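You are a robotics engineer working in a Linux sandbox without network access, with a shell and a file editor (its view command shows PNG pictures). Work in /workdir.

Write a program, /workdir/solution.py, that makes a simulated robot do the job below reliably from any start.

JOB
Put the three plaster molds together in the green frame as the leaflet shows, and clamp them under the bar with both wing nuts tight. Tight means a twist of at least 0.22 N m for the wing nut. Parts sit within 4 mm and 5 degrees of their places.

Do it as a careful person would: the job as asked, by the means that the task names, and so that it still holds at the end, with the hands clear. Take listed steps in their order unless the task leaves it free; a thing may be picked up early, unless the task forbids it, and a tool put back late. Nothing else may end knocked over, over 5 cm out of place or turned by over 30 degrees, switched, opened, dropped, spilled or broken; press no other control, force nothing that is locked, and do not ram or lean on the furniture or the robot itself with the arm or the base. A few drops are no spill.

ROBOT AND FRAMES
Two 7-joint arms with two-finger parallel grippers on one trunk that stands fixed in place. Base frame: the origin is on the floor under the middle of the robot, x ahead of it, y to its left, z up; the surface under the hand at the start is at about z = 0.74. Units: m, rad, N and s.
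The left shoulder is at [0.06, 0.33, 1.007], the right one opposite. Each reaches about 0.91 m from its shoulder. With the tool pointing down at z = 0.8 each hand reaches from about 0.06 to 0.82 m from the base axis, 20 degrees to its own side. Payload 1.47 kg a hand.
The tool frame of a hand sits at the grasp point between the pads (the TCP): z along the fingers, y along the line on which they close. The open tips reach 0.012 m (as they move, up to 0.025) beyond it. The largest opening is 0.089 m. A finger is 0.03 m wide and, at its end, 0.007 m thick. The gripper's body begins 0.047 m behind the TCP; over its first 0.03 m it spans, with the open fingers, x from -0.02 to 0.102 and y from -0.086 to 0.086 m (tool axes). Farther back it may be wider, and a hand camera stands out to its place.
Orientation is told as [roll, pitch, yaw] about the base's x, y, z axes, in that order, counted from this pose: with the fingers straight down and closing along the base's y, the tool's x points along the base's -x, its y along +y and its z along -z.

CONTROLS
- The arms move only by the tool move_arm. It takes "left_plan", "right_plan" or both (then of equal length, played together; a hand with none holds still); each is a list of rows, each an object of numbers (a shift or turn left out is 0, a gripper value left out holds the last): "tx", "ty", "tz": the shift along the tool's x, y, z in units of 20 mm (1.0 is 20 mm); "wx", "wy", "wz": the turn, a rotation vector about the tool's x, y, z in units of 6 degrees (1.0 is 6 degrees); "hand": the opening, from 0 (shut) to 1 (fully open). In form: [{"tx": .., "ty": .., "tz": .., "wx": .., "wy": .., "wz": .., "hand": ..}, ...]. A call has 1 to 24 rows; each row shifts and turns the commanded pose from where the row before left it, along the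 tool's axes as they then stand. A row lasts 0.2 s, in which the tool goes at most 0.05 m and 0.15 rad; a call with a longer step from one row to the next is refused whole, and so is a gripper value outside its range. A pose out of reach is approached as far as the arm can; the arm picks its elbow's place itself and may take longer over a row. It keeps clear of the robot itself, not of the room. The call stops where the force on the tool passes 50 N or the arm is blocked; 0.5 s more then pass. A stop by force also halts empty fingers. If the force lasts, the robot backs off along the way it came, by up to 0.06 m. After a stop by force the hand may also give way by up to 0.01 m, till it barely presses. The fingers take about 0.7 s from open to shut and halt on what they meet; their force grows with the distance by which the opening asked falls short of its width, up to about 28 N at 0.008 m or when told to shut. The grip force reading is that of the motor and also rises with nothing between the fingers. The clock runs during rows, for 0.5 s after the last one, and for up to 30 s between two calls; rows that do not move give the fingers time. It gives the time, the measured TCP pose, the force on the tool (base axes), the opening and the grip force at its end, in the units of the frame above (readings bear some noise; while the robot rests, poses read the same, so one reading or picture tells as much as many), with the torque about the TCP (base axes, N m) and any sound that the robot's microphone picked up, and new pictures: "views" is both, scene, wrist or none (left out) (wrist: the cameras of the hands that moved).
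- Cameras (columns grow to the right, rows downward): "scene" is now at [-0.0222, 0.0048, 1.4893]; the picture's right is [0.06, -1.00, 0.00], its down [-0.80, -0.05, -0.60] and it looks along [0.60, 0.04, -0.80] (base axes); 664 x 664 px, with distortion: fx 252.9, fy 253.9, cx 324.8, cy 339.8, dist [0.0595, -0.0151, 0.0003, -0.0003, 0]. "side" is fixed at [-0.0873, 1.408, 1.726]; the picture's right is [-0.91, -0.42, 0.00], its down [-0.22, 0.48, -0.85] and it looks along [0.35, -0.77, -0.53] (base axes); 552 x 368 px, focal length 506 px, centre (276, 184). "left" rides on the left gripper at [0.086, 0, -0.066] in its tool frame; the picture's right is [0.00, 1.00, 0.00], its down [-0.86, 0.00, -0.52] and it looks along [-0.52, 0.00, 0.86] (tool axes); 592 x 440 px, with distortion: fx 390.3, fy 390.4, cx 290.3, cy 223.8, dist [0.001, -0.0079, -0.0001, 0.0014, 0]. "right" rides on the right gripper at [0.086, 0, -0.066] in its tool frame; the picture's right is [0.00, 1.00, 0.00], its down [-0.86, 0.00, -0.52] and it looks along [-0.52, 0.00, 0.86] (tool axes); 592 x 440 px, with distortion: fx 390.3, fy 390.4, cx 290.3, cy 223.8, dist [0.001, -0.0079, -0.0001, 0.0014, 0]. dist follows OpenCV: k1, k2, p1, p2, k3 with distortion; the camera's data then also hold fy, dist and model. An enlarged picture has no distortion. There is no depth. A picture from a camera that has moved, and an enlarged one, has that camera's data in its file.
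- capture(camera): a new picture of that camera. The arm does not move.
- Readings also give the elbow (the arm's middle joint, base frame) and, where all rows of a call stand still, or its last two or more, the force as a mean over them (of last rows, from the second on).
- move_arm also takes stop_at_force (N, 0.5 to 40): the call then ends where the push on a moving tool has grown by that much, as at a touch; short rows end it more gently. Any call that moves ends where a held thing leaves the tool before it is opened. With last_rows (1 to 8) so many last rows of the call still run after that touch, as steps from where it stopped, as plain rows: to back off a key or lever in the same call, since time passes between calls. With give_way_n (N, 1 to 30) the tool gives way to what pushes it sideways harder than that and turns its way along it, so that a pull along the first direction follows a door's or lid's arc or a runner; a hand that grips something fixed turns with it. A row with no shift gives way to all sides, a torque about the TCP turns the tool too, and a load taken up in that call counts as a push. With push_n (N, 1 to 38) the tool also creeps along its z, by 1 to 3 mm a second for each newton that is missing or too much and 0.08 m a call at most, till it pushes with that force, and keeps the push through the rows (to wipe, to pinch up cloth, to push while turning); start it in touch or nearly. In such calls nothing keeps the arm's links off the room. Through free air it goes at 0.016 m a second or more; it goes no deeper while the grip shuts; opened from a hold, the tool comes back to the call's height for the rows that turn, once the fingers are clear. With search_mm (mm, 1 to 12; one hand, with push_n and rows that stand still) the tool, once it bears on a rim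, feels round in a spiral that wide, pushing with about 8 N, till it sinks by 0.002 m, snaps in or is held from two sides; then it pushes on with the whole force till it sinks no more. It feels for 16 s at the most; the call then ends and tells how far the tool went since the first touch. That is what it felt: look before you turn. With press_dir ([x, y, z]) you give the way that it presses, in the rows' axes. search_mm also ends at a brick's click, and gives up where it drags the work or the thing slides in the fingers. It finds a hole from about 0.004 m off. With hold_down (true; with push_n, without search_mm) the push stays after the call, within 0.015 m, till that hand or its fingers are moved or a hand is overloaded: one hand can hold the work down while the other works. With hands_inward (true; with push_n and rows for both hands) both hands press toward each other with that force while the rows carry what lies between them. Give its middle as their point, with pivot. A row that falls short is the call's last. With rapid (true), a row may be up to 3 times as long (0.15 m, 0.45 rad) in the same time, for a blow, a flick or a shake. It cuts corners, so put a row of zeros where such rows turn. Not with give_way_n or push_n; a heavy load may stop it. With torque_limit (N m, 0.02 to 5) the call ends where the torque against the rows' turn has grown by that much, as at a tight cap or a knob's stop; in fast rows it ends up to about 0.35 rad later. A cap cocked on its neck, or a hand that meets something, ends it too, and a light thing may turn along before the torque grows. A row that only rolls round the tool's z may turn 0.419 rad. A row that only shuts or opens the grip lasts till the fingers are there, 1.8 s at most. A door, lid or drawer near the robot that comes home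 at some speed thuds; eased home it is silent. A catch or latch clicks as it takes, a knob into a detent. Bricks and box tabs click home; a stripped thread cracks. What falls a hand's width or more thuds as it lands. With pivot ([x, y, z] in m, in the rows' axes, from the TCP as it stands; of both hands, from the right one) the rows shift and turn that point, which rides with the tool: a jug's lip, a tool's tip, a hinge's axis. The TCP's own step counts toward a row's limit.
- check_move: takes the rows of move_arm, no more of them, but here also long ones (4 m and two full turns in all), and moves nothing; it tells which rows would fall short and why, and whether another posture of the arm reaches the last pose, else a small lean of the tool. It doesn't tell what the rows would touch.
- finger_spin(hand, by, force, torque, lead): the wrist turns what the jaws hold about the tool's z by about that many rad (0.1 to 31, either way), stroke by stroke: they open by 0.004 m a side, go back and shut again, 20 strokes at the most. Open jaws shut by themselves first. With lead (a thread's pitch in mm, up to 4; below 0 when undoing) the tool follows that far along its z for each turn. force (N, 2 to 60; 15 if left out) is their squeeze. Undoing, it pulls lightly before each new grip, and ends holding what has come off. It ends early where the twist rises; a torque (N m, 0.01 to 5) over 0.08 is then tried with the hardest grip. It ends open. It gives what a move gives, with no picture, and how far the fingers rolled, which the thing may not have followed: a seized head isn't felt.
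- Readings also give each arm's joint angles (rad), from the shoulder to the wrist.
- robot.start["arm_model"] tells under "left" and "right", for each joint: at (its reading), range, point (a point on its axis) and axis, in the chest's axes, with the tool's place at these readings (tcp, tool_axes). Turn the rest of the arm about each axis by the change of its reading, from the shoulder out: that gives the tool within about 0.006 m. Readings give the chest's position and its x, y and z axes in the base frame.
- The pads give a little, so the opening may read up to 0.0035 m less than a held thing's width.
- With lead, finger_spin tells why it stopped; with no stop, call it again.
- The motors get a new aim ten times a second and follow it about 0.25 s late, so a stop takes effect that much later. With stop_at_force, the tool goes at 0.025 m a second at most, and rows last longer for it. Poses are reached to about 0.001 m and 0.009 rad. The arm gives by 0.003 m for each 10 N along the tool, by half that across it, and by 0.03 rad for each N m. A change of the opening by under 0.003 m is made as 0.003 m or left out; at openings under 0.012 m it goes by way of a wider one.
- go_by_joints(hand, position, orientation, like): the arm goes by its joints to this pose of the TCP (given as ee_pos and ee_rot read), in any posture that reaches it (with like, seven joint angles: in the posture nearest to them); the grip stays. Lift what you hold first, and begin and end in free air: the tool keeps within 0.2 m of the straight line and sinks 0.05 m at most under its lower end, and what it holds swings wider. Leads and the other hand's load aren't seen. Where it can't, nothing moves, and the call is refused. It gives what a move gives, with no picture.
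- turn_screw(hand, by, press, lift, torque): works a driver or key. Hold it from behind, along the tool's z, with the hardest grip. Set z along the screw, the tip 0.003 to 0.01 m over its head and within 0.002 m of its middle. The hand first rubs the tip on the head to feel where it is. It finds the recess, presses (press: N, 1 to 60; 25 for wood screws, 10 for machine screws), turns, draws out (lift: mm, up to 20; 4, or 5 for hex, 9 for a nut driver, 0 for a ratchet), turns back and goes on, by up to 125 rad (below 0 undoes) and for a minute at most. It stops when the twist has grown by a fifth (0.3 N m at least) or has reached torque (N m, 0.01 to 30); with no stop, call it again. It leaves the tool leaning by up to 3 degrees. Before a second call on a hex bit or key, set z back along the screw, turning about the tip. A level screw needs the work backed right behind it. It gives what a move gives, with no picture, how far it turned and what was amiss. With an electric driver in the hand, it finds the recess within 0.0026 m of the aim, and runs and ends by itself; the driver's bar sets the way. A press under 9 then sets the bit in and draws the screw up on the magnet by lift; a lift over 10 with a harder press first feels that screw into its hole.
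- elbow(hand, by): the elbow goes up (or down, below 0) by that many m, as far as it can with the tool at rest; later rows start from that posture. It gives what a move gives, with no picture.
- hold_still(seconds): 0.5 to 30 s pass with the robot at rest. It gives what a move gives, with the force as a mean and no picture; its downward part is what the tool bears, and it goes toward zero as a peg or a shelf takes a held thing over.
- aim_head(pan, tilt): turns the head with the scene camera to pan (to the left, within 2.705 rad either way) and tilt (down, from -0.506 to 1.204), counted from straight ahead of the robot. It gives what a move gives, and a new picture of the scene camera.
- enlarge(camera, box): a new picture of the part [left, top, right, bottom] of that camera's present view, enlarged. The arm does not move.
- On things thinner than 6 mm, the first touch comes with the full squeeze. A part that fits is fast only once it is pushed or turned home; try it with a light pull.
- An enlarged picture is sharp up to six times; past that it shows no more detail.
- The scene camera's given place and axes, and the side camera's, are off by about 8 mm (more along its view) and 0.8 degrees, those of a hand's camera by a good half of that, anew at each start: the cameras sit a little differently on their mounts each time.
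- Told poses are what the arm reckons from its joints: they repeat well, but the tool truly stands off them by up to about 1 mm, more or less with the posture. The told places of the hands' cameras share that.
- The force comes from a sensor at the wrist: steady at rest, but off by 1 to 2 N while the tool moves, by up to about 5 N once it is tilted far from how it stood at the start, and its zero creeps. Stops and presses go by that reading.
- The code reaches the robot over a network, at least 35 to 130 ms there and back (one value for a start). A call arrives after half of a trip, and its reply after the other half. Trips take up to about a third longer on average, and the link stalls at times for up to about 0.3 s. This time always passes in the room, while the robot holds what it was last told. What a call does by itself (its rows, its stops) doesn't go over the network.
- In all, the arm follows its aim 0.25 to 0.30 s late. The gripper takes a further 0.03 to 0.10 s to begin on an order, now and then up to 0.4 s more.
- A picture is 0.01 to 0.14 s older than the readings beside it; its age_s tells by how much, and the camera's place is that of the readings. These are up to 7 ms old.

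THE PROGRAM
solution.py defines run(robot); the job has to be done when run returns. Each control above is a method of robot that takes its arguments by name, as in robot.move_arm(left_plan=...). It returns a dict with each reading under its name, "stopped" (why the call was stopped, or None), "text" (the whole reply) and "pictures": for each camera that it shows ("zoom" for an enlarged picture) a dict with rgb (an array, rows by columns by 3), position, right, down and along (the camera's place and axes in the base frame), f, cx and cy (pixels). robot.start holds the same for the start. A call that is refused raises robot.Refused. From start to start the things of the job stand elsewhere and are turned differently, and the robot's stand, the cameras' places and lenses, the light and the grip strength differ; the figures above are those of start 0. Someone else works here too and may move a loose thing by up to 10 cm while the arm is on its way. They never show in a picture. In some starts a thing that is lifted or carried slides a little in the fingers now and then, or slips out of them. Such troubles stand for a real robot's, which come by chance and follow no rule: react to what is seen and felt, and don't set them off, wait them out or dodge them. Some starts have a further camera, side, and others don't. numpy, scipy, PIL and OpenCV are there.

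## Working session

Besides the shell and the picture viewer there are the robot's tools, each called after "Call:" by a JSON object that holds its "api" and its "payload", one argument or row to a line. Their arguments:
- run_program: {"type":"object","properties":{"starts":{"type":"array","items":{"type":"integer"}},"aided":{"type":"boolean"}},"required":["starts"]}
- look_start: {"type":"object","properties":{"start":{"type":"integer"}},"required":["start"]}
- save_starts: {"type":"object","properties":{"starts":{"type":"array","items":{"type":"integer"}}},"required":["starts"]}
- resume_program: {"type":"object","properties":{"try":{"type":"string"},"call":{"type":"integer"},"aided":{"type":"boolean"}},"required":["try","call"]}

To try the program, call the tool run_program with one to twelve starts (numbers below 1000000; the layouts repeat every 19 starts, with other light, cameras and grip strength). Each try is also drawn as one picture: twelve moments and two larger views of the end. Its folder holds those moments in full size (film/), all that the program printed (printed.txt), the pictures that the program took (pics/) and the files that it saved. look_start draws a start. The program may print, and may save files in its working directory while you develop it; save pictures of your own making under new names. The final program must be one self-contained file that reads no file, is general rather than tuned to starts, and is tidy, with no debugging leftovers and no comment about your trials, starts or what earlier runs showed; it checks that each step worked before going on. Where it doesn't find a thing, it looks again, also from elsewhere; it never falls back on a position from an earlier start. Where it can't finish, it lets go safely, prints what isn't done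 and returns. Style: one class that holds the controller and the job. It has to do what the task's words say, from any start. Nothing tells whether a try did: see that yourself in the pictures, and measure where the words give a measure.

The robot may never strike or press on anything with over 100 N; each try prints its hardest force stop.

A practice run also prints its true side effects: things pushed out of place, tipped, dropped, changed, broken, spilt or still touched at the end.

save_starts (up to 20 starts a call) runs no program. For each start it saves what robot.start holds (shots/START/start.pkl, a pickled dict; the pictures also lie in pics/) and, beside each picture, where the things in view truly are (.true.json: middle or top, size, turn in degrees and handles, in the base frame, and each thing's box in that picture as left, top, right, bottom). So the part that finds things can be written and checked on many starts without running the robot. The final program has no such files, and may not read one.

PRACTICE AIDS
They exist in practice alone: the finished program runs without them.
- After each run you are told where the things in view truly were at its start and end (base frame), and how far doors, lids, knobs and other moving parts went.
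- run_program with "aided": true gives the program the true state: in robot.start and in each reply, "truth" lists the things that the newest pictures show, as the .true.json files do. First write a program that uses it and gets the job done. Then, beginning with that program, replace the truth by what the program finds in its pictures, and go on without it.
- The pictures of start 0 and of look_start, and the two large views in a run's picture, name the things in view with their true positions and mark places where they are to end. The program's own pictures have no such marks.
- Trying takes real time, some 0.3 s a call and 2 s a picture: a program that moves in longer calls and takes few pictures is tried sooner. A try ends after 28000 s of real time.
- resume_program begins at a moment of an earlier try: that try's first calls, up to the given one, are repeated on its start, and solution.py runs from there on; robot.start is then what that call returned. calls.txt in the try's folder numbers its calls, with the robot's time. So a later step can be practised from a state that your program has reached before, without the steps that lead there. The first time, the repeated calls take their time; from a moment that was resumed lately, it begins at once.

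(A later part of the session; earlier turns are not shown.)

```bash
cd /workdir/runs/017_start2; cut -c1-400 printed.txt | head -90
```

```text
start yaw 128.80 z 0.9235 T [0.03 0.29 0.03] F [ 2.5  0.2 -0.2] 0.004 23.2 j7 -36.3 None
t: 1662.8
left_ee_pos: [0.4602, 0.2007, 0.9235]
left_ee_rot: [0.004, 0.001, 2.248]
left_contact_force: [2.5, 0.2, -0.2]
left_mean force: [2.25, 0.03, -0.17]
left_ft_torque: [0.03, 0.29, 0.03]
left_gripper_width: 0.004
left_grasp_force: 23.2
left_joint angles: [-0.134, -0.122, 0.435, 2.293, 0.068, 0.96, -0.634]
left_elbow: [0.0749, 0.3101, 1.3039]
right_ee_pos: [0.2701, -0.4503, 1.1191]
right_ee_rot: [0.0, -0.005, 3.138]
right_contact_force: [0.6, -1.2, 0.6]
right_mean force: [0.63, -1.22, 0.57]
right_ft_torque: [0.2, 0.07, 0.0]
right_gripper_width: 0.0615
right_grasp_force: 0.0
right_joint angles: [-0.021, -0.817, -0.272, 2.229, -0.199, 1.71, -0.234]
right_elbow: [-0.119, -0.3401, 1.2449]
left joints allow a turn about the tool's z of: [2.443, -4.363]
chest position: [-0.0001, 0.0, 1.0071]
chest axes: [[1.0, 0.0, 0.0], [0.0, 1.0, 0.0], [0.0, 0.0, 1.0]]
head pan, tilt: [-0.002, 0.93]
stops so far: 1, the hardest at 63 N
step0 yaw 123.99 z 0.9235 T [0.07 0.32 0.05] F [ 2.3 -0.4  0. ] 0.004 22.9 j7 -41.2 None
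step1 yaw 119.00 z 0.9235 T [0.06 0.29 0.06] F [ 2.2 -0.3 -0.4] 0.004 22.7 j7 -46.0 None
step2 yaw 114.08 z 0.9234 T [0.01 0.29 0.05] F [ 2.1  0.  -0.5] 0.004 23.4 j7 -50.9 None
step3 yaw 109.49 z 0.9234 T [0.02 0.32 0.07] F [ 2.3 -0.1  0. ] 0.004 23.2 j7 -55.4 None
  hold yaw 109.49 z 0.9234 T [0.05 0.31 0.06] F [ 2.2 -0.3 -0.2] 0.004 22.5 j7 -55.4 None
step4 yaw 104.79 z 0.9234 T [0.05 0.3  0.06] F [ 2.2 -0.4 -0.3] 0.004 22.6 j7 -60.0 None
step5 yaw 99.98 z 0.9234 T [0.05 0.31 0.06] F [ 2.3 -0.3  0.1] 0.004 23.2 j7 -64.7 None
step6 yaw 95.40 z 0.9234 T [-0.01  0.29  0.06] F [ 2.2 -0.1  0. ] 0.004 23.2 j7 -69.3 None
step7 yaw 90.18 z 0.9234 T [0.02 0.29 0.08] F [ 2.1  0.  -0.3] 0.004 22.5 j7 -74.4 None
  hold yaw 90.18 z 0.9234 T [0.   0.27 0.07] F [ 2.   0.  -0.4] 0.004 23.4 j7 -74.4 None
step8 yaw 85.49 z 0.9234 T [0.05 0.33 0.08] F [ 2.5 -0.2  0. ] 0.004 23.0 j7 -79.0 None
step9 yaw 81.02 z 0.9233 T [0.03 0.28 0.08] F [ 2.   0.  -0.2] 0.004 22.4 j7 -83.5 None
step10 yaw 75.92 z 0.9233 T [0.01 0.3  0.1 ] F [ 2.2 -0.2  0.1] 0.004 23.0 j7 -88.5 None
step11 yaw 71.51 z 0.9233 T [0.05 0.31 0.1 ] F [ 2.3 -0.4 -0.3] 0.004 23.1 j7 -92.9 None
  hold yaw 71.39 z 0.9233 T [0.06 0.31 0.06] F [ 2.3 -0.6 -0.3] 0.004 23.1 j7 -93.0 None
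step12 yaw 66.41 z 0.9233 T [-0.05  0.33  0.19] F [ 2.3  0.  -0.1] 0.004 22.9 j7 -97.9 None
step13 yaw 61.71 z 0.9233 T [0.14 0.22 0.14] F [ 1.8 -0.5 -0.4] 0.004 22.9 j7 -102.6 None
step14 yaw 56.89 z 0.9233 T [0.04 0.27 0.15] F [ 1.7 -0.7  0. ] 0.004 22.6 j7 -107.4 None
step15 yaw 52.20 z 0.9233 T [0.15 0.24 0.17] F [ 2.1 -0.6 -0.3] 0.004 22.8 j7 -112.0 None
  hold yaw 52.14 z 0.9233 T [0.06 0.28 0.17] F [ 2.5  0.1 -0.1] 0.004 22.9 j7 -112.1 None
t: 1690.7
left_ee_pos: [0.4605, 0.2006, 0.9233]
left_ee_rot: [0.0, 0.0, 0.911]
left_contact_force: [2.1, -0.6, -0.3]
left_mean force: [2.02, -0.51, -0.01]
left_ft_torque: [0.15, 0.24, 0.17]
left_gripper_width: 0.004
left_grasp_force: 22.8
left_joint angles: [-0.035, -0.115, 0.339, 2.293, 0.047, 0.958, -1.955]
left_elbow: [0.0759, 0.3129, 1.3039]
right_ee_pos: [0.2701, -0.4503, 1.1191]
right_ee_rot: [0.0, -0.005, 3.138]
right_contact_force: [0.6, -1.3, 0.6]
right_mean force: [0.65, -1.26, 0.56]
right_ft_torque: [0.2, 0.08, 0.0]
right_gripper_width: 0.0615
right_grasp_force: 0.1
right_joint angles: [-0.021, -0.817, -0.272, 2.229, -0.199, 1.71, -0.234]
right_elbow: [-0.119, -0.3401, 1.2449]
left joints allow a turn about the tool's z of: [1.047, -5.061]
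chest position: [-0.0001, 0.0, 1.0071]
chest axes: [[1.0, 0.0, 0.0], [0.0, 1.0, 0.0], [0.0, 0.0, 1.0]]
head pan, tilt: [-0.002, 0.93]
stops so far: 1, the hardest at 63 N
limit yaw 51.68 z 0.9233 T [ 0.16  0.21 -0.08] F [ 2.1  0.  -0.2] 0.004 22.8 j7 -112.5 stopped in row 2 (left hand): the torque grew by the amount asked; the commanded pose is now the measured one
t: 1693.2
left_ee_pos: [0.4605, 0.2006, 0.9233]
left_ee_rot: [0.0, 0.0, 0.902]
left_contact_force: [2.1, 0.0, -0.2]
left_ft_torque: [0.16, 0.21, -0.08]
left_gripper_width: 0.004
left_grasp_force: 22.8
left_joint angles: [-0.033, -0.115, 0.339, 2.293, 0.047, 0.958, -1.963]
left_elbow: [0.0759, 0.3129, 1.3039]
right_ee_pos: [0.2701, -0.4503, 1.1191]
right_ee_rot: [0.0, -0.005, 3.138]
right_contact_force: [0.7, -1.4, 0.6]
right_ft_torque: [0.22, 0.1, 0.0]
right_gripper_width: 0.0615
right_grasp_force: 0.1
right_joint angles: [-0.021, -0.817, -0.272, 2.229, -0.199, 1.71, -0.234]
right_elbow: [-0.119, -0.3401, 1.2449]
left joints allow a turn about the tool's z of: [1.047, -5.061]
chest position: [-0.0001, 0.0, 1.0071]
chest axes: [[1.0, 0.0, 0.0], [0.0, 1.0, 0.0], [0.0, 0.0, 1.0]]
```

```bash
cd /workdir; cat > solution.py <<'EOF'
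import numpy as np
def run(robot):
    r = robot.start
    def line(tag, r):
        print(tag, "yaw %.1f" % np.degrees(r["left_ee_rot"][2]), "T", r["left_ft_torque"], r["left_gripper_width"], r["left_grasp_force"], (r["stopped"] or "")[:20])
    r = robot.move_arm(left_plan=[{"wz": 2.0, "tz": 0.002}] * 6)
    line("fast", r)
    for k in range(20):
        r = robot.move_arm(left_plan=[{"wz": 0.5}], torque_limit=0.6)
        line("s%d" % k, r)
        if k % 5 == 4:
            print([robot.hold_still(seconds=0.5)["left_ft_torque"][2] for _ in range(5)])
        if r["left_gripper_width"] > 0.0075:
            break
    r = robot.move_arm(left_plan=[{"hand": 0.3}])
    line("open", r)
    r = robot.move_arm(left_plan=[{"hand": 0.0}])
    line("shut", r)
    for k in range(4):
        r = robot.move_arm(left_plan=[{"wz": 0.25}])
        line("s%d" % k, r)
    r = robot.move_arm(left_plan=[{"hand": 0.3}])
    r = robot.move_arm(left_plan=[{"tz": -1}] * 3)
    line("up", r)
EOF
```

```text
(no output)
```

Call:
{"api": "resume_program", "payload": {
  "try": "016_start2",
  "call": 737
}}

```text
start 2: the program ran to its end; ended at 1711 s after 49 calls; force stops 0; side effects: none; picture: runs/018_start2/film.png
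truly, at the start (base frame, m): mold foot middle [0.59, 0.357, 0.757], turned 177.0 degrees; mold half middle [0.476, 0.284, 0.785], turned 14.0 degrees; mold half middle [0.497, -0.18, 0.785], turned -175.0 degrees; mold collar middle [0.506, -0.36, 0.761], turned 160.0 degrees; mold foot middle [0.4, 0.385, 0.763], turned -90.0 degrees; mold half middle [0.39, 0.286, 0.785], turned 109.0 degrees; mold half middle [0.413, -0.19, 0.785], turned 102.0 degrees; mold collar middle [0.391, -0.367, 0.752], turned 90.0 degrees; mold foot middle [0.283, 0.354, 0.763], turned -111.0 degrees; mold half middle [0.264, 0.242, 0.785], turned -68.0 degrees; mold half middle [0.301, -0.19, 0.785], turned 90.0 degrees; mold collar middle [0.348, -0.282, 0.764], turned -115.0 degrees; clamp bar middle [0.34, 0.05, 0.761], turned -90.0 degrees; wing nut middle [0.236, -0.101, 0.757], turned -44.0 degrees; wing nut middle [0.277, 0.003, 0.759], turned 47.0 degrees; mold frame middle [0.46, 0.05, 0.821], turned -90.0 degrees
truly, at the end (base frame, m): mold foot middle [0.461, 0.138, 0.773], turned 90.0 degrees; mold half middle [0.481, 0.137, 0.812], turned -90.0 degrees; mold half middle [0.482, 0.05, 0.812], turned -90.0 degrees; mold collar middle [0.462, -0.038, 0.852], turned -90.0 degrees; mold foot middle [0.461, 0.051, 0.773], turned -90.0 degrees; mold half middle [0.442, 0.137, 0.812], turned 90.0 degrees; mold half middle [0.482, -0.038, 0.812], turned -90.0 degrees; mold collar middle [0.462, 0.137, 0.852], turned -90.0 degrees; mold foot middle [0.461, -0.038, 0.773], turned 90.0 degrees; mold half middle [0.442, -0.038, 0.812], turned 90.0 degrees; mold half middle [0.442, 0.051, 0.812], turned 90.0 degrees; mold collar middle [0.462, 0.051, 0.852], turned 90.0 degrees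; clamp bar middle [0.461, 0.051, 0.873], turned -90.0 degrees; wing nut middle [0.461, -0.1, 0.894], turned -22.0 degrees; wing nut middle [0.46, 0.2, 0.894], turned -180.0 degrees; mold frame middle [0.461, 0.05, 0.821], turned -90.0 degrees
fast yaw 57.2 T [0.08, 0.3, 0.15] 0.004 22.8 
s0 yaw 54.2 T [0.12, 0.25, 0.17] 0.004 23.6 
s1 yaw 50.9 T [0.17, 0.21, 0.25] 0.004 22.5 
s2 yaw 48.1 T [0.21, 0.18, 0.2] 0.004 22.9 
s3 yaw 45.2 T [0.05, 0.26, 0.22] 0.004 22.7 
s4 yaw 42.4 T [0.11, 0.17, 0.34] 0.0044 22.4 
[0.26, 0.15, 0.11, 0.09, 0.11]
s5 yaw 39.4 T [-0.03, 0.33, 0.39] 0.0044 23.1 
s6 yaw 36.2 T [0.1, 0.19, 0.31] 0.0044 23.4 
s7 yaw 33.5 T [0.12, 0.14, 0.42] 0.0044 22.6 
s8 yaw 30.5 T [0.06, 0.1, 0.46] 0.0044 23.0 
s9 yaw 27.8 T [-0.12, 0.48, 0.49] 0.0044 23.0 
[0.5, 0.38, 0.29, 0.25, 0.15]
s10 yaw 24.6 T [-0.09, 0.43, 0.54] 0.0044 22.7 
s11 yaw 21.7 T [-0.08, 0.49, 0.48] 0.0044 23.4 
s12 yaw 18.6 T [0.14, 0.04, 0.55] 0.0044 23.2 
s13 yaw 15.9 T [0.15, 0.0, 0.59] 0.0044 22.8 
s14 yaw 12.9 T [0.07, 0.15, 0.62] 0.0048 23.1 
[0.61, 0.57, 0.4, 0.44, 0.4]
s15 yaw 10.1 T [-0.02, 0.4, 0.64] 0.0053 23.0 
s16 yaw 6.8 T [0.01, 0.36, 0.71] 0.0057 23.9 
s17 yaw 4.0 T [0.11, 0.14, 0.73] 0.0063 24.4 
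s18 yaw 1.0 T [0.12, 0.12, 0.75] 0.0067 24.6 
s19 yaw -1.8 T [0.05, 0.29, 0.74] 0.0071 24.5 
[0.75, 0.71, 0.69, 0.69, 0.71]
open yaw -3.3 T [0.0, 0.27, 0.0] 0.0269 0.1 
shut yaw -2.1 T [0.01, 0.46, 0.67] 0.0061 24.0 
s0 yaw -3.4 T [0.03, 0.34, 0.69] 0.0063 24.6 
s1 yaw -4.8 T [0.04, 0.19, 0.8] 0.0071 25.1 
s2 yaw -6.5 T [-0.01, 0.41, 0.79] 0.0076 24.8 
s3 yaw -7.8 T [0.03, 0.21, 0.75] 0.0084 24.7 
up yaw -9.3 T [0.06, 0.26, 0.0] 0.0269 0.1
```

```bash
cd /workdir/runs; for r in 016_start2 016_start3; do echo == $r; n=$(grep -n "MOVE nut.*final" $r/log.txt | head -1 | cut -d: -f1); ../dev/lg $r > /tmp/l.txt; n=$(grep -n "MOVE nut.*final" /tmp/l.txt | head -1 | cut -d: -f1); tail -n +$n /tmp/l.txt | grep -v "depths\|elbow\|poised" | cut -c1-150 | awk '/DRAW/{exit} {print}' | head -120; done
```

```text
== 016_start2
MOVE nut [413.0, -187.7, 764.0] yaw 124.2 tilt 0.0 left final 0.3 w 0.0033  lean 0 0 to [ 0.461 -0.099  0.902] t 717.7
  g050  nut [413.4, -188.5, 764.0] yaw 124.2 tilt 0.0 e0.79 c0.81 l0.26 moved [ 0.4 -0.8 -0.   0.  -0.  -0. ] dz 0.1
  width 0.004 0.0033 [ 0.2 -0.4 -0.2]
  g051 held nut [459.6, -101.9, 912.5] yaw -136.9 tilt 0.3 e0.82 c0.49 l0.08 moved [-1.3 -2.1 -2.2  0.1  0.1  0.1] dz -1.5
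  stop stopped in row 10 (left hand): force [ 1.2 -0.9  1.2] [ 0.13  0.15 -0.01]
  height [-0.  -0.3 -1.3 -0.1 -0.2 -0.1]
  thread False [-0.3 -0.1  2.4] 66
  g052 held nut [460.9, -101.0, 914.2] yaw -137.3 tilt 1.7 e0.88 c0.50 l0.09 moved [-0.9 -0.5 -2.4 -1.   1.3 -0.1] dz -1.7
  height [-0.5 -0.  -3.7  0.2 -0.1  0. ]
  off 2.4 0.37
  thread False [-0.3  0.7  1.7] 69
  g053 held nut [461.1, -100.5, 916.0] yaw -137.0 tilt 0.7 e0.87 c0.53 l0.09 moved [-0.3 -0.2  0.  -0.3  0.4 -0.1] dz -0.1
  height [-0.  -1.  -3.8  0.1 -0.   0.2]
  thread False [-0.3  0.1  2.2] 70
  g054 held nut [461.7, -101.1, 916.4] yaw -136.9 tilt 0.2 e0.85 c0.52 l0.09 moved [0.2 0.1 0.  0.1 0.  0. ] dz -0.5
  height [ 0.2  0.9 -3.5  0.1 -0.   0.4]
  off 2.1 0.42
  thread False [0.2 0.1 1.9] 70
  g055 held nut [461.6, -99.6, 916.4] yaw -136.8 tilt 0.3 e0.83 c0.54 l0.09 moved [-0.4 -0.5  0.  -0.2  0.3  0. ] dz -0.2
  height [ 0.8 -0.3 -3.3  0.1 -0.2  0.4]
  off 3.4 0.33
  thread False [-0.4  1.   0.8] 71
  g056 held nut [463.6, -99.9, 914.8] yaw -136.7 tilt 0.7 e0.88 c0.56 l0.09 moved [ 0.4  0.4  0.   0.4 -0.3  0. ] dz -0.4
  height [-1.  -0.2 -3.8 -0.3  0.4  0. ]
  off 3.1 0.55
  thread False [-0.2  0.9  1. ] 71
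  g057 held nut [460.5, -100.5, 915.0] yaw -136.7 tilt 0.9 e0.85 c0.50 l0.09 moved [-0.2 -0.2  0.  -0.3  0.4 -0. ] dz -0.3
  height [-0.3 -2.2 -3.7  0.1 -0.  -0. ]
  off 2.2 0.21
  thread False [-0.4  1.   2.1] 71
  g058 held nut [462.5, -102.1, 915.3] yaw -136.9 tilt 0.3 e0.84 c0.52 l0.09 moved [ 0.2  0.   0.  -0.1  0.2 -0. ] dz -0.6
  height [ 0.5  1.9 -3.3 -0.  -0.1  0.1]
  off 3.5 0.26
  thread False [0.6 0.7 0.6] 71
  aside [ 0.465 -0.185  0.764]
  g059 held nut [465.8, -186.8, 789.7] yaw -0.2 tilt 0.2 e0.84 c0.28 l0.09 moved [ 0.5 -1.4  0.   0.1 -0.2 -0.1] dz 0.6
  stop stopped in row 14 (left hand): force [ 1.4 -0.5  0.5] [ 0.06  0.18 -0.01]
  down at [ 0.8 -1.8 -4.2]
  g060  nut [462.0, -186.4, 764.0] yaw 0.1 tilt 0.0 e0.80 c0.81 l0.26 moved [-3.  -1.4  0.  -0.   0.   0.1] dz 0.2
LOOK FOR [ 0.461 -0.099  0.902] [] t 882.8
MOVE nut [461.9, -185.7, 764.0] yaw -0.1 tilt 0.0 left final 0.3 w 0.0033  lean 0 0 to [ 0.461 -0.1    0.902] t 910.3
  g061  nut [461.8, -186.4, 764.0] yaw -0.1 tilt 0.0 e0.83 c0.81 l0.25 moved [-0.1 -0.8 -0.   0.   0.   0. ] dz 0.0
  width 0.004 0.0033 [-0.3 -0.2 -0.4]
  g062 held nut [461.3, -100.6, 914.2] yaw -137.2 tilt 1.1 e0.89 c0.55 l0.08 moved [-0.2 -0.8  0.   0.6 -0.5  0. ] dz 0.4
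  stop stopped in row 8 (left hand): force [ 1.3 -0.6  0. ] [ 0.05  0.26 -0.02]
  height [-1.  -0.5 -0.   0.1 -0.1 -0. ]
  off 4.0 0.16
  thread False [0. 0. 0.] 61
  off 3.3 0.37
  g063 held nut [460.6, -101.0, 912.5] yaw -136.9 tilt 2.2 e0.87 c0.49 l0.09 moved [-1.5 -1.4 -2.6 -1.2  1.5 -0. ] dz -1.9
  stop stopped in row 10 (left hand): force [ 1.1 -0.3  0.4] [ 0.06  0.13 -0.01]
  height [ 0.2 -0.1 -1.6 -0.1  0.1 -0.1]
  off 3.6 0.33
  thread False [0.  0.5 0.4] 63
  g064 held nut [460.4, -101.0, 912.6] yaw -137.3 tilt 1.4 e0.84 c0.48 l0.09 moved [-1.2 -1.  -2.2 -0.7  0.9  0. ] dz -1.5
  height [ 0.3 -1.  -3.7 -0.1 -0.2  0.1]
  off 4.5 0.37
  thread False [-0.7  1.6 -0.2] 65
  g065 held nut [462.0, -100.6, 914.4] yaw -137.6 tilt 0.5 e0.88 c0.59 l0.07 moved [-0.1  0.2  0.   0.4 -0.3 -0. ] dz -0.0
  height [ 0.3  0.8 -3.7 -0.   0.3 -0.2]
  off 2.9 0.31
  thread False [-0.5  0.3  1.2] 65
  g066 held nut [461.3, -99.2, 915.1] yaw -137.6 tilt 0.5 e0.88 c0.51 l0.09 moved [ 0.3 -0.2  0.  -0.2  0.3 -0.1] dz -0.3
  height [ 1.6  0.4 -3.5 -0.3  0.  -0.3]
  off 2.2 0.46
  thread False [-0.4  1.1  2.1] 67
  g067 held nut [462.5, -99.8, 915.6] yaw -137.8 tilt 0.4 e0.88 c0.51 l0.09 moved [-0.3 -0.1  0.  -0.   0.2  0. ] dz -0.3
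  height [-1.   0.4 -3.6  0.3 -0.2  0.1]
  off 2.4 0.41
  thread False [-0.6  1.1  1.9] 68
  g068 held nut [460.7, -99.4, 915.9] yaw -137.5 tilt 0.7 e0.90 c0.55 l0.08 moved [-0.1  0.3  0.   0.4 -0.4  0. ] dz 0.0
  stop stopped in row 10 (left hand): force [ 0.9 -0.2  0.5] [ 0.03  0.21 -0.01]
  height [ 0.5 -2.1 -3.8  0.1 -0.  -0.1]
  off 3.1 0.42
  thread False [0.2 0.6 1. ] 69
  g069 held nut [462.2, -101.8, 915.5] yaw -137.8 tilt 0.3 e0.87 c0.50 l0.09 moved [ 0.4  0.1  0.  -0.1  0.2 -0. ] dz -0.7
  height [ 0.1  1.6 -3.5  0.3  0.2  0.1]
  off 3.1 0.0
  thread False [0.  0.2 0.9] 69
  aside [ 0.46  -0.185  0.764]
  g070 held nut [460.6, -185.7, 789.5] yaw 0.0 tilt 0.1 e0.84 c0.29 l0.09 moved [ 0.5 -1.1  0.   0.1 -0.  -0. ] dz 0.5
  down at [ 0.4 -1.1 -4.8]
  g071  nut [456.6, -185.6, 764.0] yaw -0.1 tilt 0.0 e0.80 c0.81 l0.26 moved [-3.4 -0.6  0.  -0.   0.  -0.1] dz -0.0
LOOK FOR [ 0.461 -0.1    0.902] [] t 1083.6
MOVE nut [456.4, -184.8, 764.0] yaw -0.5 tilt 0.0 left final 0.3 w 0.0033  lean 0 0 to [ 0.461 -0.1    0.902] t 1112.2
  g072  nut [456.4, -185.8, 764.0] yaw -0.1 tilt 0.0 e0.77 c0.85 l0.25 moved [ 0.  -1.  -0.   0.   0.   0.4] dz -0.0
  width 0.004 0.0033 [ 0.7 -0.2 -0.1]
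  g073 held nut [459.5, -101.0, 911.4] yaw 42.9 tilt 0.8 e0.86 c0.49 l0.08 moved [-1.3 -2.1 -2.4 -0.4  0.6 -0. ] dz -1.7
  stop stopped in row 10 (left hand): force [ 1.7 -0.5  0.4] [ 0.07  0.26 -0.01]
  height [ 0.  -0.1 -1.7 -0.1  0.1  0.2]
  off 3.4 0.34
  thread False [-0.3  0.5  0.7] 72
  g074 held nut [460.0, -100.3, 914.0] yaw 43.2 tilt 0.7 e0.87 c0.50 l0.08 moved [-0.8 -0.5 -1.7 -0.3  0.4  0. ] dz -1.0
  height [-0.3 -0.4 -3.   0.  -0.   0. ]
  off 3.2 0.31
  thread False [-0.6  0.3  0.9] 72
  g075 held nut [460.1, -99.8, 915.3] yaw 43.1 tilt 0.4 e0.86 c0.58 l0.06 moved [-0.4 -0.   0.  -0.2  0.3 -0. ] dz -0.3
  height [-0.3 -1.2 -3.2 -0.1 -0.2 -0. ]
  off 2.8 0.24
  thread False [0.  1.2 1.5] 72
  g076 held nut [460.9, -100.8, 915.6] yaw 42.9 tilt 0.3 e0.84 c0.50 l0.09 moved [ 0.5  0.   0.  -0.1  0.2 -0.1] dz -0.7
  height [-0.1  0.9 -3.  -0.3 -0.3  0.3]
  off 2.0 0.29
  thread False [-0.4  0.1  2. ] 72
  g077 held nut [460.6, -98.2, 915.7] yaw 43.0 tilt 0.1 e0.82 c0.46 l0.09 moved [-0.   0.1  0.  -0.1  0.2  0.1] dz -0.6
  height [ 0.8 -0.3 -3.  -0.2  0.1 -0.2]
  off 3.7 0.28
  thread False [-1.   1.7  0.9] 72
  g078 held nut [462.0, -98.7, 916.0] yaw 43.2 tilt 0.3 e0.84 c0.55 l0.07 moved [-0.1  0.2  0.  -0.2  0.2 -0. ] dz -0.0
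  height [-0.7 -0.2 -3.1 -0.1 -0.2 -0. ]
  stop stopped in row 4 (left hand): force [ 2.  -0.9  1. ] [0.03 0.28 0.  ]
  thread True [0. 0. 0.] 72
  off 2.5 0.22
  g079  nut [461.1, -100.1, 895.8] yaw -137.0 tilt 0.9 e0.81 c0.83 l0.25 moved [-0.  -1.   0.5 -0.4  0.7 -0.2] dz 0.0
MOVE nut [277.3, 3.9, 759.2] yaw 46.7 tilt 119.0 right park 8.3 w 0.046  lean 19 2 to [0.305 0.005 0.76 ] t 1290.7
  g080  nut [278.1, 3.5, 759.2] yaw 46.8 tilt 119.0 e0.72 c0.81 l0.25 moved [ 0.8 -0.4 -0.   0.   0.   0.1] dz 0.2
  stop stopped in row 12 (right hand): force [ 0.5 -1.5  0.9] [ 0.19  0.05 -0.03]
  floor at -2.4 2.2
  width 0.046 0.046 [-0.1  0.7 -0. ]
  g081 held nut [306.1, 4.9, 785.5] yaw 0.8 tilt 94.0 e0.87 c0.55 l0.25 moved [ 0.7 -0.1  0.  -3.5 -1.7  0.6] dz 0.9
== 016_start3
MOVE nut [288.3, -37.8, 764.0] yaw 97.1 tilt 0.0 left final 0.5 w 0.0033  lean 0 0 to [ 0.461 -0.151  0.902] t 1338.4
  g109  nut [287.7, -38.5, 764.0] yaw 96.9 tilt 0.0 e0.75 c0.82 l0.24 moved [-0.6 -0.7 -0.  -0.  -0.  -0.2] dz -0.1
  width 0.0039 0.0033 [-0.4 -0.2 -0.3]
  stop stopped in row 4 (left hand): the held thing left the tool [ 0.3 -0.8  0.6] [0.13 0.05 0.  ]
  forget nut [287.7, -38.5, 764.0] yaw 96.9 tilt 0.0 R0.68/0.91/1.29
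LOOK FOR [ 0.291 -0.04   0.866] ['nut'] t 1359.1
  found nut [288.0, -37.6, 764.0] yaw 96.8 tilt 0.0 R0.68/0.81/0.68
MOVE nut [288.0, -37.6, 764.0] yaw 96.8 tilt 0.0 left final 0.5 w 0.0033  lean 0 0 to [ 0.461 -0.15   0.902] t 1386.0
  g110  nut [288.6, -38.7, 764.0] yaw 96.6 tilt 0.0 e0.76 c0.80 l0.24 moved [ 0.6 -1.1  0.  -0.   0.  -0.2] dz -0.0
  width 0.0039 0.0033 [ 0.4 -0.6 -0.4]
  g111 held nut [461.6, -151.1, 913.6] yaw -140.3 tilt 2.2 e0.78 c0.50 l0.06 moved [ 0.5 -1.1  0.  -1.3  1.7 -0.1] dz -0.3
  stop stopped in row 8 (left hand): force [ 0.4 -0.8  0.8] [0.12 0.18 0.  ]
  height [-0.3  0.7 -0.5  0.2 -0.  -0. ]
  stop stopped in row 5 (left hand): force [ 0.5 -1.9  1.6] [ 0.12  0.13 -0.01]
  thread True [0.  0.1 0. ] 76
  off 2.7 0.41
  g112  nut [461.6, -150.3, 895.7] yaw 39.1 tilt 1.0 e0.81 c0.84 l0.25 moved [ 0.2 -0.9  0.6 -0.5  0.4 -0.7] dz 0.0
MOVE nut [298.8, 47.4, 759.9] yaw -20.9 tilt 97.3 left park 5.6 w 0.046  lean 17 61 to [ 0.305 -0.185  0.767] t 1499.8
  g113  nut [299.1, 46.4, 759.9] yaw -21.3 tilt 97.3 e0.71 c0.71 l0.26 moved [ 0.3 -0.9  0.  -0.   0.  -0.4] dz -0.4
  stop stopped in row 12 (left hand): force [ 0.2 -0.5  1.5] [0.08 0.12 0.02]
  floor at -3.1 2.3
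  width 0.0288 0.046 [ 1.2 -1.7 -4. ]
  g114  nut [298.4, 53.0, 759.9] yaw -81.6 tilt 97.3 e0.75 c0.82 l0.24 moved [ -0.7   6.6   0.   18.8  15.  -59.4] dz -2.7
MOVE nut [298.4, 53.0, 759.9] yaw -81.6 tilt 97.3 right park 5.8 w 0.046  lean 44 31 to [0.305 0.055 0.767] t 1525.0
  off 2.5 0.21
  g115  nut [298.2, 53.2, 760.0] yaw -81.7 tilt 101.9 e0.89 c0.85 l0.25 moved [-0.2  0.2  0.1  0.3 -4.5 -1. ] dz -1.2
  stop stopped in row 11 (right hand): force [0.  0.2 1. ] [-0.02  0.04  0.01]
  floor at -2.2 1.6
  width 0.0456 0.046 [ 0.  -0.1  0.5]
  g116 held nut [305.8, 49.3, 792.6] yaw 1.4 tilt 21.2 e0.87 c0.53 l0.23 moved [ 1.1 -6.5  0.  -3.1 -0.1  1.6] dz 1.2
  anew 2.1 [0.305 0.055 0.767] 28
  g117 held nut [305.2, 56.4, 791.8] yaw -3.8 tilt 24.8 e0.86 c0.61 l0.23 moved [-0.2  1.3  0.   0.6  3.3 -4. ] dz 0.6
  stop stopped in row 12 (right hand): force [0.3 0.1 0.3] [0.02 0.02 0.  ]
  down at [-0.   1.5 -1.1]
  g118  nut [304.8, 67.4, 764.0] yaw -10.0 tilt 0.0 e0.83 c0.54 l0.25 moved [ -0.2  12.4   0.    0.   -0.  -10. ] dz 0.2
MOVE nut [304.8, 67.4, 764.0] yaw -10.0 tilt 0.0 right final 0.4 w 0.0033  lean 0 0 to [0.462 0.149 0.902] t 1583.6
  g119  nut [304.7, 68.0, 764.0] yaw -10.9 tilt 0.0 e0.83 c0.79 l0.24 moved [-0.1  0.6  0.  -0.   0.  -0.9] dz 1.0
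  width 0.0039 0.0033 [-0.1  0.4 -0.6]
  g120 held nut [461.7, 150.9, 914.4] yaw -39.9 tilt 0.2 e0.92 c0.46 l0.10 moved [0.7 1.2 0.  0.2 0.4 0. ] dz 0.3
  stop stopped in row 8 (right hand): force [-0.3  0.1  0.5] [ 0.05 -0.04  0.04]
  height [-0.3  1.1 -0.  -0.1 -0.2  0. ]
  stop stopped in row 5 (right hand): force [-0.5  0.2  0.3] [0.04 0.03 0.03]
  thread True [0. 0. 0.] 59
  off 3.2 0.13
  g121  nut [459.7, 150.4, 895.8] yaw 139.6 tilt 0.2 e0.83 c0.82 l0.25 moved [-0.2  0.7  0.5 -0.1  0.3 -0.4] dz 0.0
```

```bash
cd /workdir/runs; for k in foot half collar bar; do for r in 016_start2 016_start3; do echo -n "$k $r: "; grep "glance held $k" $r/log.txt | sed 's/.*dz //' | tr '\n' ' '; echo; done; done; ../dev/lg 016_start3 | grep -v "depths\|elbow" | awk '/MOVE/{p=1} p' | sed -n 1,175p | cut -c1-175
```

```text
foot 016_start2: 0.2 0.1 -0.3 0.3 
foot 016_start3: -0.0 -0.4 -0.5 -1.0 0.1 0.6 0.4 0.5 3.4 -2.2 0.8 2.7 2.8 0.4 
half 016_start2: 0.9 0.9 0.7 0.7 0.8 0.9 0.8 0.6 1.0 
half 016_start3: 0.3 1.8 2.1 2.1 1.9 2.1 2.1 2.0 2.1 -0.3 2.5 2.5 2.5 2.3 2.3 -2.6 1.2 0.8 0.4 0.6 1.9 0.4 0.4 1.1 1.3 1.2 0.4 0.3 0.6 0.2 0.6 0.5 0.1 1.8 1.8 1.8 0.9 0.6 0.2 1.8 
collar 016_start2: 0.9 -0.1 0.2 
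collar 016_start3: -2.5 -0.0 -0.4 
bar 016_start2: 1.1 0.9 
bar 016_start3: 0.6 
MOVE foot [410.1, 325.8, 763.0] yaw 76.7 tilt 0.0 left final 1.7 w 0.052  lean 0 0 to [ 0.46  -0.     0.773] t 90.7
  g001  foot [410.2, 325.5, 763.0] yaw 76.7 tilt 0.0 e0.93 c1.00 l0.79 moved [ 0.  -0.3  0.  -0.   0.   0. ] dz -0.5
  width 0.0519 0.052 [-0.1  0.2 -0.8]
  g002 held foot [457.7, -1.2, 786.7] yaw 89.8 tilt 0.6 e0.94 c0.98 l0.74 moved [-2.2 -1.2  0.   0.   0.5  0. ] dz -0.0
  poised [ 0.2 -0.5 -0.8  0.   0.2  0.1]
  stop stopped in row 9 (left hand): force [-0.3 -0.2  0.2] [-0.02  0.09  0.03]
  height [-0.1 -0.8  0.1 -0.1  0.2  0.1]
  g003  foot [462.1, -1.7, 773.0] yaw 89.9 tilt 0.0 e0.95 c1.00 l0.73 moved [ 0.7 -0.1 -0.1  0.1 -0.2 -0.1] dz -0.4
  misfit [1.2 0.  0. ]
MOVE foot [572.2, 325.7, 761.6] yaw 70.2 tilt 13.1 left final 3.2 w 0.052  lean 13 0 to [0.462 0.087 0.773] t 156.2
  g004  foot [571.9, 325.0, 761.9] yaw 70.1 tilt 13.3 e0.95 c0.96 l0.79 moved [-0.4 -0.7  0.3 -0.8  0.2 -0.1] dz -0.4
  width 0.0519 0.052 [ 0.2 -0.6 -0.7]
  g005 held foot [461.6, 86.0, 835.2] yaw 89.9 tilt 0.7 e0.94 c0.98 l0.77 moved [-0.3 -1.2  0.  -0.1  0.5 -0.2] dz -0.4
  g006 held foot [462.2, 86.9, 784.5] yaw 89.9 tilt 0.2 e0.95 c0.99 l0.77 moved [ 0.2 -0.1  0.  -0.1  0.1 -0. ] dz -0.5
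  poised [ 0.3 -0.3  0.2  0.3  0.1 -0.1]
  stop stopped in row 7 (left hand): force [ 0.5 -0.3 -0.2] [0.03 0.07 0.02]
  height [ 0.7 -0.2  0.8  0.3  0.1 -0. ]
  g007  foot [461.8, 87.1, 773.0] yaw 89.8 tilt 0.0 e0.92 c1.00 l0.75 moved [-0.5 -0.  -0.8 -0.3 -0.1 -0.2] dz -0.1
  misfit [0.6 0.  0.3]
MOVE foot [277.1, 369.1, 763.0] yaw 113.3 tilt 0.0 left final 4.4 w 0.052  lean 30 30 to [ 0.461 -0.089  0.773] t 190.2
  g008  foot [276.9, 367.9, 763.0] yaw 113.3 tilt 0.0 e0.91 c1.00 l0.79 moved [-0.2 -1.2 -0.  -0.  -0.   0. ] dz -0.4
  width 0.0519 0.052 [ 0.1 -0.5 -0.4]
  off 2.2 0.12
  g009 held foot [456.5, -89.9, 785.1] yaw 89.9 tilt 1.0 e0.82 c0.73 l0.39 moved [-2.8 -0.9 -2.  -0.  -1.  -0.1] dz -1.0
  g010 held foot [460.9, -89.0, 784.9] yaw 90.1 tilt 0.4 e0.83 c0.69 l0.37 moved [ 0.3  1.   0.  -0.  -0.1  0.1] dz 0.1
  poised [-0.5  0.2 -0.2  0.3  0.3 -0.3]
  stop stopped in row 7 (left hand): force [0.1 0.1 0.1] [ 0.03  0.01 -0.01]
  height [ 0.5 -0.4  3.9 -0.2 -0.2 -0.3]
  stop stopped in row 7 (left hand): force [ 0.   0.1 -0.4] [ 0.02  0.03 -0.05]
  height [-0.3 -0.2  3.2 -0.1 -0.1 -0.1]
  g011 held foot [461.2, -89.9, 785.5] yaw 89.7 tilt 0.9 e0.85 c0.70 l0.36 moved [ 0.2 -0.9  0.  -0.2 -1.2 -0.1] dz 0.6
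  poised [-0.   0.2 -0.   0.2  0.   0.2]
  stop stopped in row 7 (left hand): force [ 0.2 -0.1 -0.4] [0.   0.01 0.  ]
  height [ 0.5 -0.7  4.2 -0.  -0.2  0.2]
  stop stopped in row 7 (left hand): force [ 0.4 -0.2 -1.5] [ 0.02  0.07 -0.01]
  height [ 0.2 -0.   3.  -0.2 -0.   0.2]
  g012 held foot [461.9, -89.2, 785.4] yaw 89.3 tilt 2.1 e0.87 c0.66 l0.34 moved [ 1.  -0.3  0.  -0.2 -2.4 -0. ] dz 0.4
  g013 held foot [460.2, -88.6, 785.5] yaw 89.5 tilt 0.2 e0.88 c0.67 l0.35 moved [-1.   0.2  0.  -0.1  0.   0.1] dz 0.5
  poised [-0.4  0.1  0.2 -0.1  0.2 -0.1]
  stop stopped in row 7 (left hand): force [ 0.1 -0.1  0. ] [ 0.01  0.07 -0.03]
  height [ 0.6 -1.4  5.3 -0.4  0.1 -0.1]
  stop stopped in row 8 (left hand): force [ 0.1 -0.3 -0.2] [ 0.01  0.01 -0.04]
  height [ 0.3 -1.3  3.3  0.4  0.  -0.1]
  g014 held foot [459.8, -89.5, 787.3] yaw 89.6 tilt 1.5 e0.82 c0.62 l0.35 moved [-1.3  0.   2.4 -0.2  1.5  0.1] dz 3.4
  poised [-0.3  0.2  0.4  0.1  0.   0.1]
  stop stopped in row 7 (left hand): force [-0.2 -0.8  0.2] [-0.02  0.07  0.01]
  height [ 0.1  0.8  5.  -0.5  0.1  0.4]
  stop stopped in row 7 (left hand): force [ 0.3 -3.5 -0.1] [-0.03  0.08  0.13]
  height [ 0.   0.4  5.5  0.2 -0.1  0.1]
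  g015 held foot [460.8, -86.4, 781.2] yaw 89.4 tilt 3.1 e0.90 c0.72 l0.34 moved [-0.2 -0.1 -3.2 -0.1 -2.9  0.1] dz -2.2
  g016 held foot [460.7, -88.9, 784.7] yaw 89.5 tilt 0.5 e0.85 c0.67 l0.34 moved [-0.1  0.2  0.  -0.   0.   0.1] dz 0.8
  poised [-0.3  0.1 -0.4  0.   0.1 -0.1]
  stop stopped in row 7 (left hand): force [ 0.  -0.2  0. ] [ 0.02  0.04 -0.03]
  height [ 1.3  0.   3.9 -0.3 -0.2 -0.3]
  stop stopped in row 8 (left hand): force [-0.1 -0.3  0. ] [ 0.01  0.08 -0.04]
  height [ 1.7 -0.4  2.5 -0.4 -0.1  0.2]
  off 19.5 0.14
  short [ 32.  70.  17.  24.   8. 115.  43.] [ 31.  62.  11.  40.  11. 107.  39.] [ 0.501 -0.09   0.875] [-0.59  0.01 -0.81] t: 257.4 left_ee_pos: [0.4821, -0.0885, 0.881
  off 24.8 0.1
  short [ 32.  70.  17.  23.   8. 116.  43.] [ 31.  62.  11.  40.  11. 107.  39.] [ 0.501 -0.09   0.875] [-0.59  0.01 -0.81] t: 259.4 left_ee_pos: [0.4811, -0.088, 0.8894
LOOK FOR [ 0.463 -0.09   0.775] ['collar'] t 259.4
  off 512.3 29.35
  short [24. 19. 21. 98. 11. 87. 42.] [-30. -44.   0. 128.   0.  96. -30.] [0.27 0.45 1.12] [-0.  0. -1.] t: 264.3 left_ee_pos: [0.3535, -0.0232, 0.9423] left_ee_rot: [-0
  off 2.4 0.53
  misfit [7.2 2.7 3.6]
MOVE foot [467.2, -88.7, 775.7] yaw 89.2 tilt 3.6 left final 2.7 w 0.052  lean 11 15 to [ 0.46  -0.088  0.773] t 287.7
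  off 2.1 0.14
  g017  foot [468.1, -90.2, 775.4] yaw 89.2 tilt 3.1 e0.94 c1.00 l0.79 moved [ 0.9 -1.5 -0.3 -0.1  0.5 -0. ] dz -0.4
  width 0.0519 0.052 [ 0.6 -0.2 -0.6]
  g018 held foot [454.2, -89.1, 787.7] yaw 90.1 tilt 2.5 e0.90 c1.00 l0.70 moved [-6.1 -1.2  0.  -0.7  2.3  0.1] dz 2.7
  g019 held foot [460.7, -87.4, 785.1] yaw 90.1 tilt 0.3 e0.90 c1.00 l0.67 moved [ 0.2  0.4  0.  -0.3 -0.   0. ] dz 2.8
  poised [ 0.4  0.1 -0.3 -0.1 -0.1  0.2]
  stop stopped in row 9 (left hand): force [0.2 0.  0.2] [0.06 0.04 0.01]
  height [ 0.3 -0.1  1.7 -0.   0.2 -0.2]
  g020  foot [466.0, -88.5, 775.3] yaw 90.0 tilt 3.0 e0.93 c1.00 l0.79 moved [ 5.5 -0.8  0.5 -0.2 -3.2  0.3] dz -0.4
  misfit [4.6 2.3 3. ]
MOVE foot [466.0, -88.5, 775.3] yaw 90.0 tilt 3.0 left final 2.3 w 0.052  lean 12 15 to [ 0.462 -0.089  0.773] t 332.3
  g021  foot [466.6, -88.5, 775.4] yaw 90.0 tilt 3.2 e0.94 c1.00 l0.79 moved [ 0.6 -0.1  0.1 -0.1 -0.1  0. ] dz -0.6
  width 0.0519 0.052 [0.4 0.5 0.1]
  g022 held foot [460.0, -89.9, 787.4] yaw 89.4 tilt 0.1 e0.88 c1.00 l0.73 moved [-1.8 -0.9  0.   0.1  0.1 -0.5] dz 0.4
  poised [-0.1 -0.3  0.4  0.1  0.  -0. ]
  stop stopped in row 9 (left hand): force [-0.3 -0.2 -0.1] [0.05 0.06 0.01]
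  height [-0.6 -0.5  0.2  0.1  0.  -0. ]
  g023  foot [462.1, -89.6, 773.0] yaw 90.0 tilt 0.0 e0.95 c1.00 l0.73 moved [ 1.3 -0.1 -0.2 -0.1 -0.   0. ] dz -0.6
  misfit [0.4 0.  0.1]
MOVE half [422.3, -215.3, 785.0] yaw 169.6 tilt 0.0 right final 0.7 w 0.052  lean 0 0 to [ 0.483 -0.09   0.812] t 359.6
  g024  half [422.2, -214.7, 785.0] yaw 169.6 tilt 0.0 e0.89 c0.79 l0.61 moved [-0.   0.6  0.   0.   0.   0. ] dz 0.2
  width 0.0519 0.052 [ 0.2  0.1 -0.7]
  g025 held half [485.4, -89.0, 825.7] yaw -89.8 tilt 0.3 e0.81 c0.99 l0.21 moved [-0.6  0.2 -1.5  0.   0.4  0.1] dz 0.3
  poised [ 0.3 -0.2  0.1  0.2  0.2  0.3]
  stop stopped in row 8 (right hand): force [0.4 0.2 0. ] [-0.01  0.01  0.03]
  height [ 0.7  0.4  3.7 -0.1 -0.1 -0. ]
  stop stopped in row 8 (right hand): force [-0.1 -0.1  1.2] [-0.03  0.04  0.02]
  height [ 0.4  0.4  3.7 -0.1 -0.3 -0. ]
  g026 held half [485.0, -89.6, 823.5] yaw -90.1 tilt 0.4 e0.82 c0.99 l0.21 moved [0.  0.  0.  0.  0.1 0. ] dz 1.8
  poised [ 0.3 -0.1 -0.1 -0.1  0.2  0. ]
  stop stopped in row 6 (right hand): force [0.4 0.4 0. ] [-0.05  0.03  0.03]
  height [ 0.7  0.4  3.6 -0.1  0.2  0. ]
  stop stopped in row 7 (right hand): force [0.  0.1 0.7] [-0.03  0.03  0.03]
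  height [ 0.4  0.4  3.6 -0.1 -0.4  0. ]
  g027 held half [483.7, -89.7, 823.3] yaw -90.1 tilt 0.4 e0.81 c0.99 l0.21 moved [-0.4 -0.4  0.  -0.1 -0.1 -0. ] dz 2.1
  poised [ 0.4 -0.2 -0.  -0.   0.1 -0.1]
  stop stopped in row 7 (right hand): force [0.  0.1 0.5] [-0.03  0.02  0.03]
  height [ 0.9 -0.8  3.6 -0.1  0.1 -0.1]
  stop stopped in row 7 (right hand): force [-0.1  0.4  0.4] [-0.09  0.02  0.02]
  height [ 0.8 -0.7  3.5 -0.   0.1 -0.1]
  g028 held half [484.1, -90.8, 824.1] yaw -90.1 tilt 0.2 e0.82 c0.99 l0.21 moved [-0.1  0.1  0.   0.   0.1  0. ] dz 2.1
  poised [ 0.3 -0.4 -0.   0.5 -0.3 -0.1]
  stop stopped in row 6 (right hand): force [0.4 0.1 0.4] [-0.03  0.05  0.04]
  height [ 1.1  1.2  3.5  0.   0.1 -0. ]
  stop stopped in row 7 (right hand): force [0.3 0.  0.4] [-0.01  0.03  0.03]
  height [ 0.7  0.5  3.3  0.  -0.1  0.1]
  g029 held half [484.3, -88.9, 823.9] yaw -89.9 tilt 0.1 e0.83 c0.99 l0.21 moved [ 0.4  0.4  0.   0.  -0.   0.1] dz 1.9
  poised [ 0.2 -0.   0.3  0.  -0.1  0.2]
  stop stopped in row 8 (right hand): force [0.  0.1 0.4] [-0.03  0.02  0.03]
  height [ 2.   0.1  3.6  0.  -0.1  0.2]
  stop stopped in row 7 (right hand): force [0.6 0.2 0.5] [-0.04  0.02  0.03]
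  height [ 2.1  0.2  3.6  0.   0.1 -0.3]
  g030 held half [484.8, -89.4, 823.9] yaw -90.4 tilt 0.1 e0.81 c0.99 l0.21 moved [-0.5 -0.1  0.  -0.  -0.1 -0. ] dz 2.1
  poised [-0.4  0.  -0.3  0.   0.   0.2]
  stop stopped in row 6 (right hand): force [0.  0.1 0.4] [-0.05  0.04  0.03]
  height [-0.6  0.2  3.4  0.   0.   0.2]
  stop stopped in row 6 (right hand): force [-0.1  0.   1. ] [-0.04  0.05  0.03]
  height [-0.3  0.4  3.4  0.   0.  -0.3]
  g031 held half [482.5, -89.5, 823.5] yaw -90.4 tilt 0.2 e0.87 c0.99 l0.21 moved [ 0.1 -0.1  0.  -0.   0.1 -0. ] dz 2.1
  g032 held half [487.5, -89.5, 824.2] yaw -89.9 tilt 0.2 e0.79 c0.99 l0.21 moved [ 0.2  0.   0.  -0.   0.  -0.1] dz 2.0
  poised [-0.1 -0.4 -0.2 -0.2 -0.2  0.1]
  stop stopped in row 8 (right hand): force [0.3 0.1 0.7] [-0.04  0.06  0.04]
  height [ 0.7 -2.1  3.7 -0.2 -0.2  0.1]
  stop stopped in row 6 (right hand): force [0.  0.2 0.4] [-0.05  0.02  0.03]
  height [ 0.2 -1.8  3.5 -0.   0.4 -0.5]
  g033 held half [483.8, -92.2, 823.6] yaw -90.5 tilt 0.3 e0.78 c0.99 l0.21 moved [-0.3 -0.   0.   0.1 -0.  -0. ] dz 2.1
  poised [-0.4 -0.3  0.2  0.  -0.1 -0. ]
  stop stopped in row 8 (right hand): force [ 0.4  0.2 -0.1] [-0.04  0.03  0.03]
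  height [ 0.6  1.6  3.4  0.  -0.1  0.1]
  stop stopped in row 6 (right hand): force [ 0.2 -0.1  1. ] [-0.05  0.03  0.03]
  height [ 0.7  1.7  3.4  0.  -0.1 -0. ]
  g034  half [482.5, -87.5, 812.0] yaw -90.5 tilt 0.0 e0.56 c1.00 l0.61 moved [-2.2  0.4 -3.3 -0.   0.1 -0.5] dz 3.7
  misfit [1.2 0.  0.5]
MOVE half [400.7, 239.3, 785.0] yaw -90.0 tilt 0.0 left final 0.8 w 0.052  lean 0 0 to [0.482 0.088 0.812] t 454.0
  g035  half [400.9, 239.2, 785.0] yaw -90.1 tilt 0.0 e0.85 c0.99 l0.61 moved [ 0.2 -0.1 -0.   0.   0.  -0.1] dz 0.5
  width 0.0519 0.052 [-0.   0.7 -0.4]
  g036 held half [484.0, 87.9, 824.9] yaw -90.3 tilt 0.3 e0.89 c0.95 l0.33 moved [-2.3 -1.1 -2.1 -0.1 -0.2 -0.2] dz -0.3
  poised [ 0.4  0.3  0.2 -0.2 -0.3 -0.2]
  stop stopped in row 8 (left hand): force [0.2 0.  0.1] [0.02 0.07 0.01]
  height [1.6 0.4 2.7 0.2 0.2 0.2]
  stop stopped in row 7 (left hand): force [0.3 0.  0.4] [0.01 0.06 0.01]
  height [ 0.3  0.   2.8  0.1 -0.  -0.2]
  g037 held half [482.9, 88.8, 823.5] yaw -90.4 tilt 0.1 e0.91 c0.95 l0.33 moved [-0.6  0.2  0.  -0.1 -0.  -0.1] dz 2.5
  poised [ 0.3 -0.4  0.1  0.1 -0.1 -0.3]
  stop stopped in row 8 (left hand): force [ 0.6 -0.3  0.1] [0.01 0.06 0.01]
  height [ 1.  -0.4  2.8 -0.  -0.1  0.3]
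  stop stopped in row 6 (left hand): force [0.3 0.  0.6] [0.   0.06 0.01]
  height [ 0.5 -0.3  2.8 -0.1  0.4 -0.2]
  g038 held half [483.2, 87.9, 823.9] yaw -90.3 tilt 2.0 e0.78 c0.95 l0.34 moved [ 0.6 -0.2  0.   0.1  1.6  0. ] dz 2.5
  g039 held half [486.9, 88.1, 823.8] yaw -90.4 tilt 1.9 e0.92 c0.96 l0.33 moved [-0.1  0.3  0.  -0.1 -1.7 -0.1] dz 2.5
  g040 held half [486.9, 88.0, 823.5] yaw -90.2 tilt 0.1 e0.91 c0.95 l0.33 moved [-0.1 -0.1  0.   0.1  0.1 -0. ] dz 2.3
  poised [-0.   0.2  0.5  0.2  0.  -0. ]
  stop stopped in row 8 (left hand): force [ 0.8 -0.4  0.1] [0.   0.05 0.01]
  height [ 0.9 -1.2  2.8  0.1  0.  -0. ]
  stop stopped in row 7 (left hand): force [0.4 0.1 0.7] [0.   0.09 0.01]
  height [ 0.4 -1.2  2.7  0.1 -0.4 -0. ]
  g041 held half [484.2, 87.1, 823.1] yaw -90.2 tilt 0.4 e0.89 c0.95 l0.33 moved [-0.2 -0.   0.  -0.  -0.  -0. ] dz 2.3
  poised [ 0.3 -0.4 -0.2  0.   0.1  0.1]
  stop stopped in row 9 (left hand): force [ 0.9 -0.4  0. ] [0.02 0.06 0.01]
  height [ 0.9  0.3  2.6  0.   0.  -0. ]
  stop stopped in row 7 (left hand): force [ 0.3 -0.2  0.9] [0.05 0.1  0.01]
  height [ 0.4  0.7  2.5 -0.1 -0.2 -0. ]
  g042  half [479.9, 87.0, 812.0] yaw -90.7 tilt 0.0 e0.85 c1.00 l0.62 moved [-3.3 -1.6 -2.5  0.1  0.2 -0.5] dz 1.0
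  misfit [2.6 0.  0.6]
MOVE half [473.5, 246.5, 785.0] yaw 169.7 tilt 0.0 left final 1.2 w 0.052  lean 0 0 to [ 0.483 -0.002  0.812] t 520.3
  g043  half [474.0, 246.6, 785.0] yaw 169.8 tilt 0.0 e0.87 c0.98 l0.65 moved [ 0.6  0.1  0.  -0.   0.   0. ] dz 0.3
  width 0.0519 0.052 [0.3 0.4 0. ]
  neighbour half [486.3, -90.0, 812.9] yaw -91.0 tilt 0.9 R0.44/0.14/0.36
  g044 held half [487.6, -2.8, 822.3] yaw -90.2 tilt 1.4 e0.95 c0.03 l0.56 moved [ 1.5 -0.3 -4.4  0.   1.4 -0.2] dz -2.6
```

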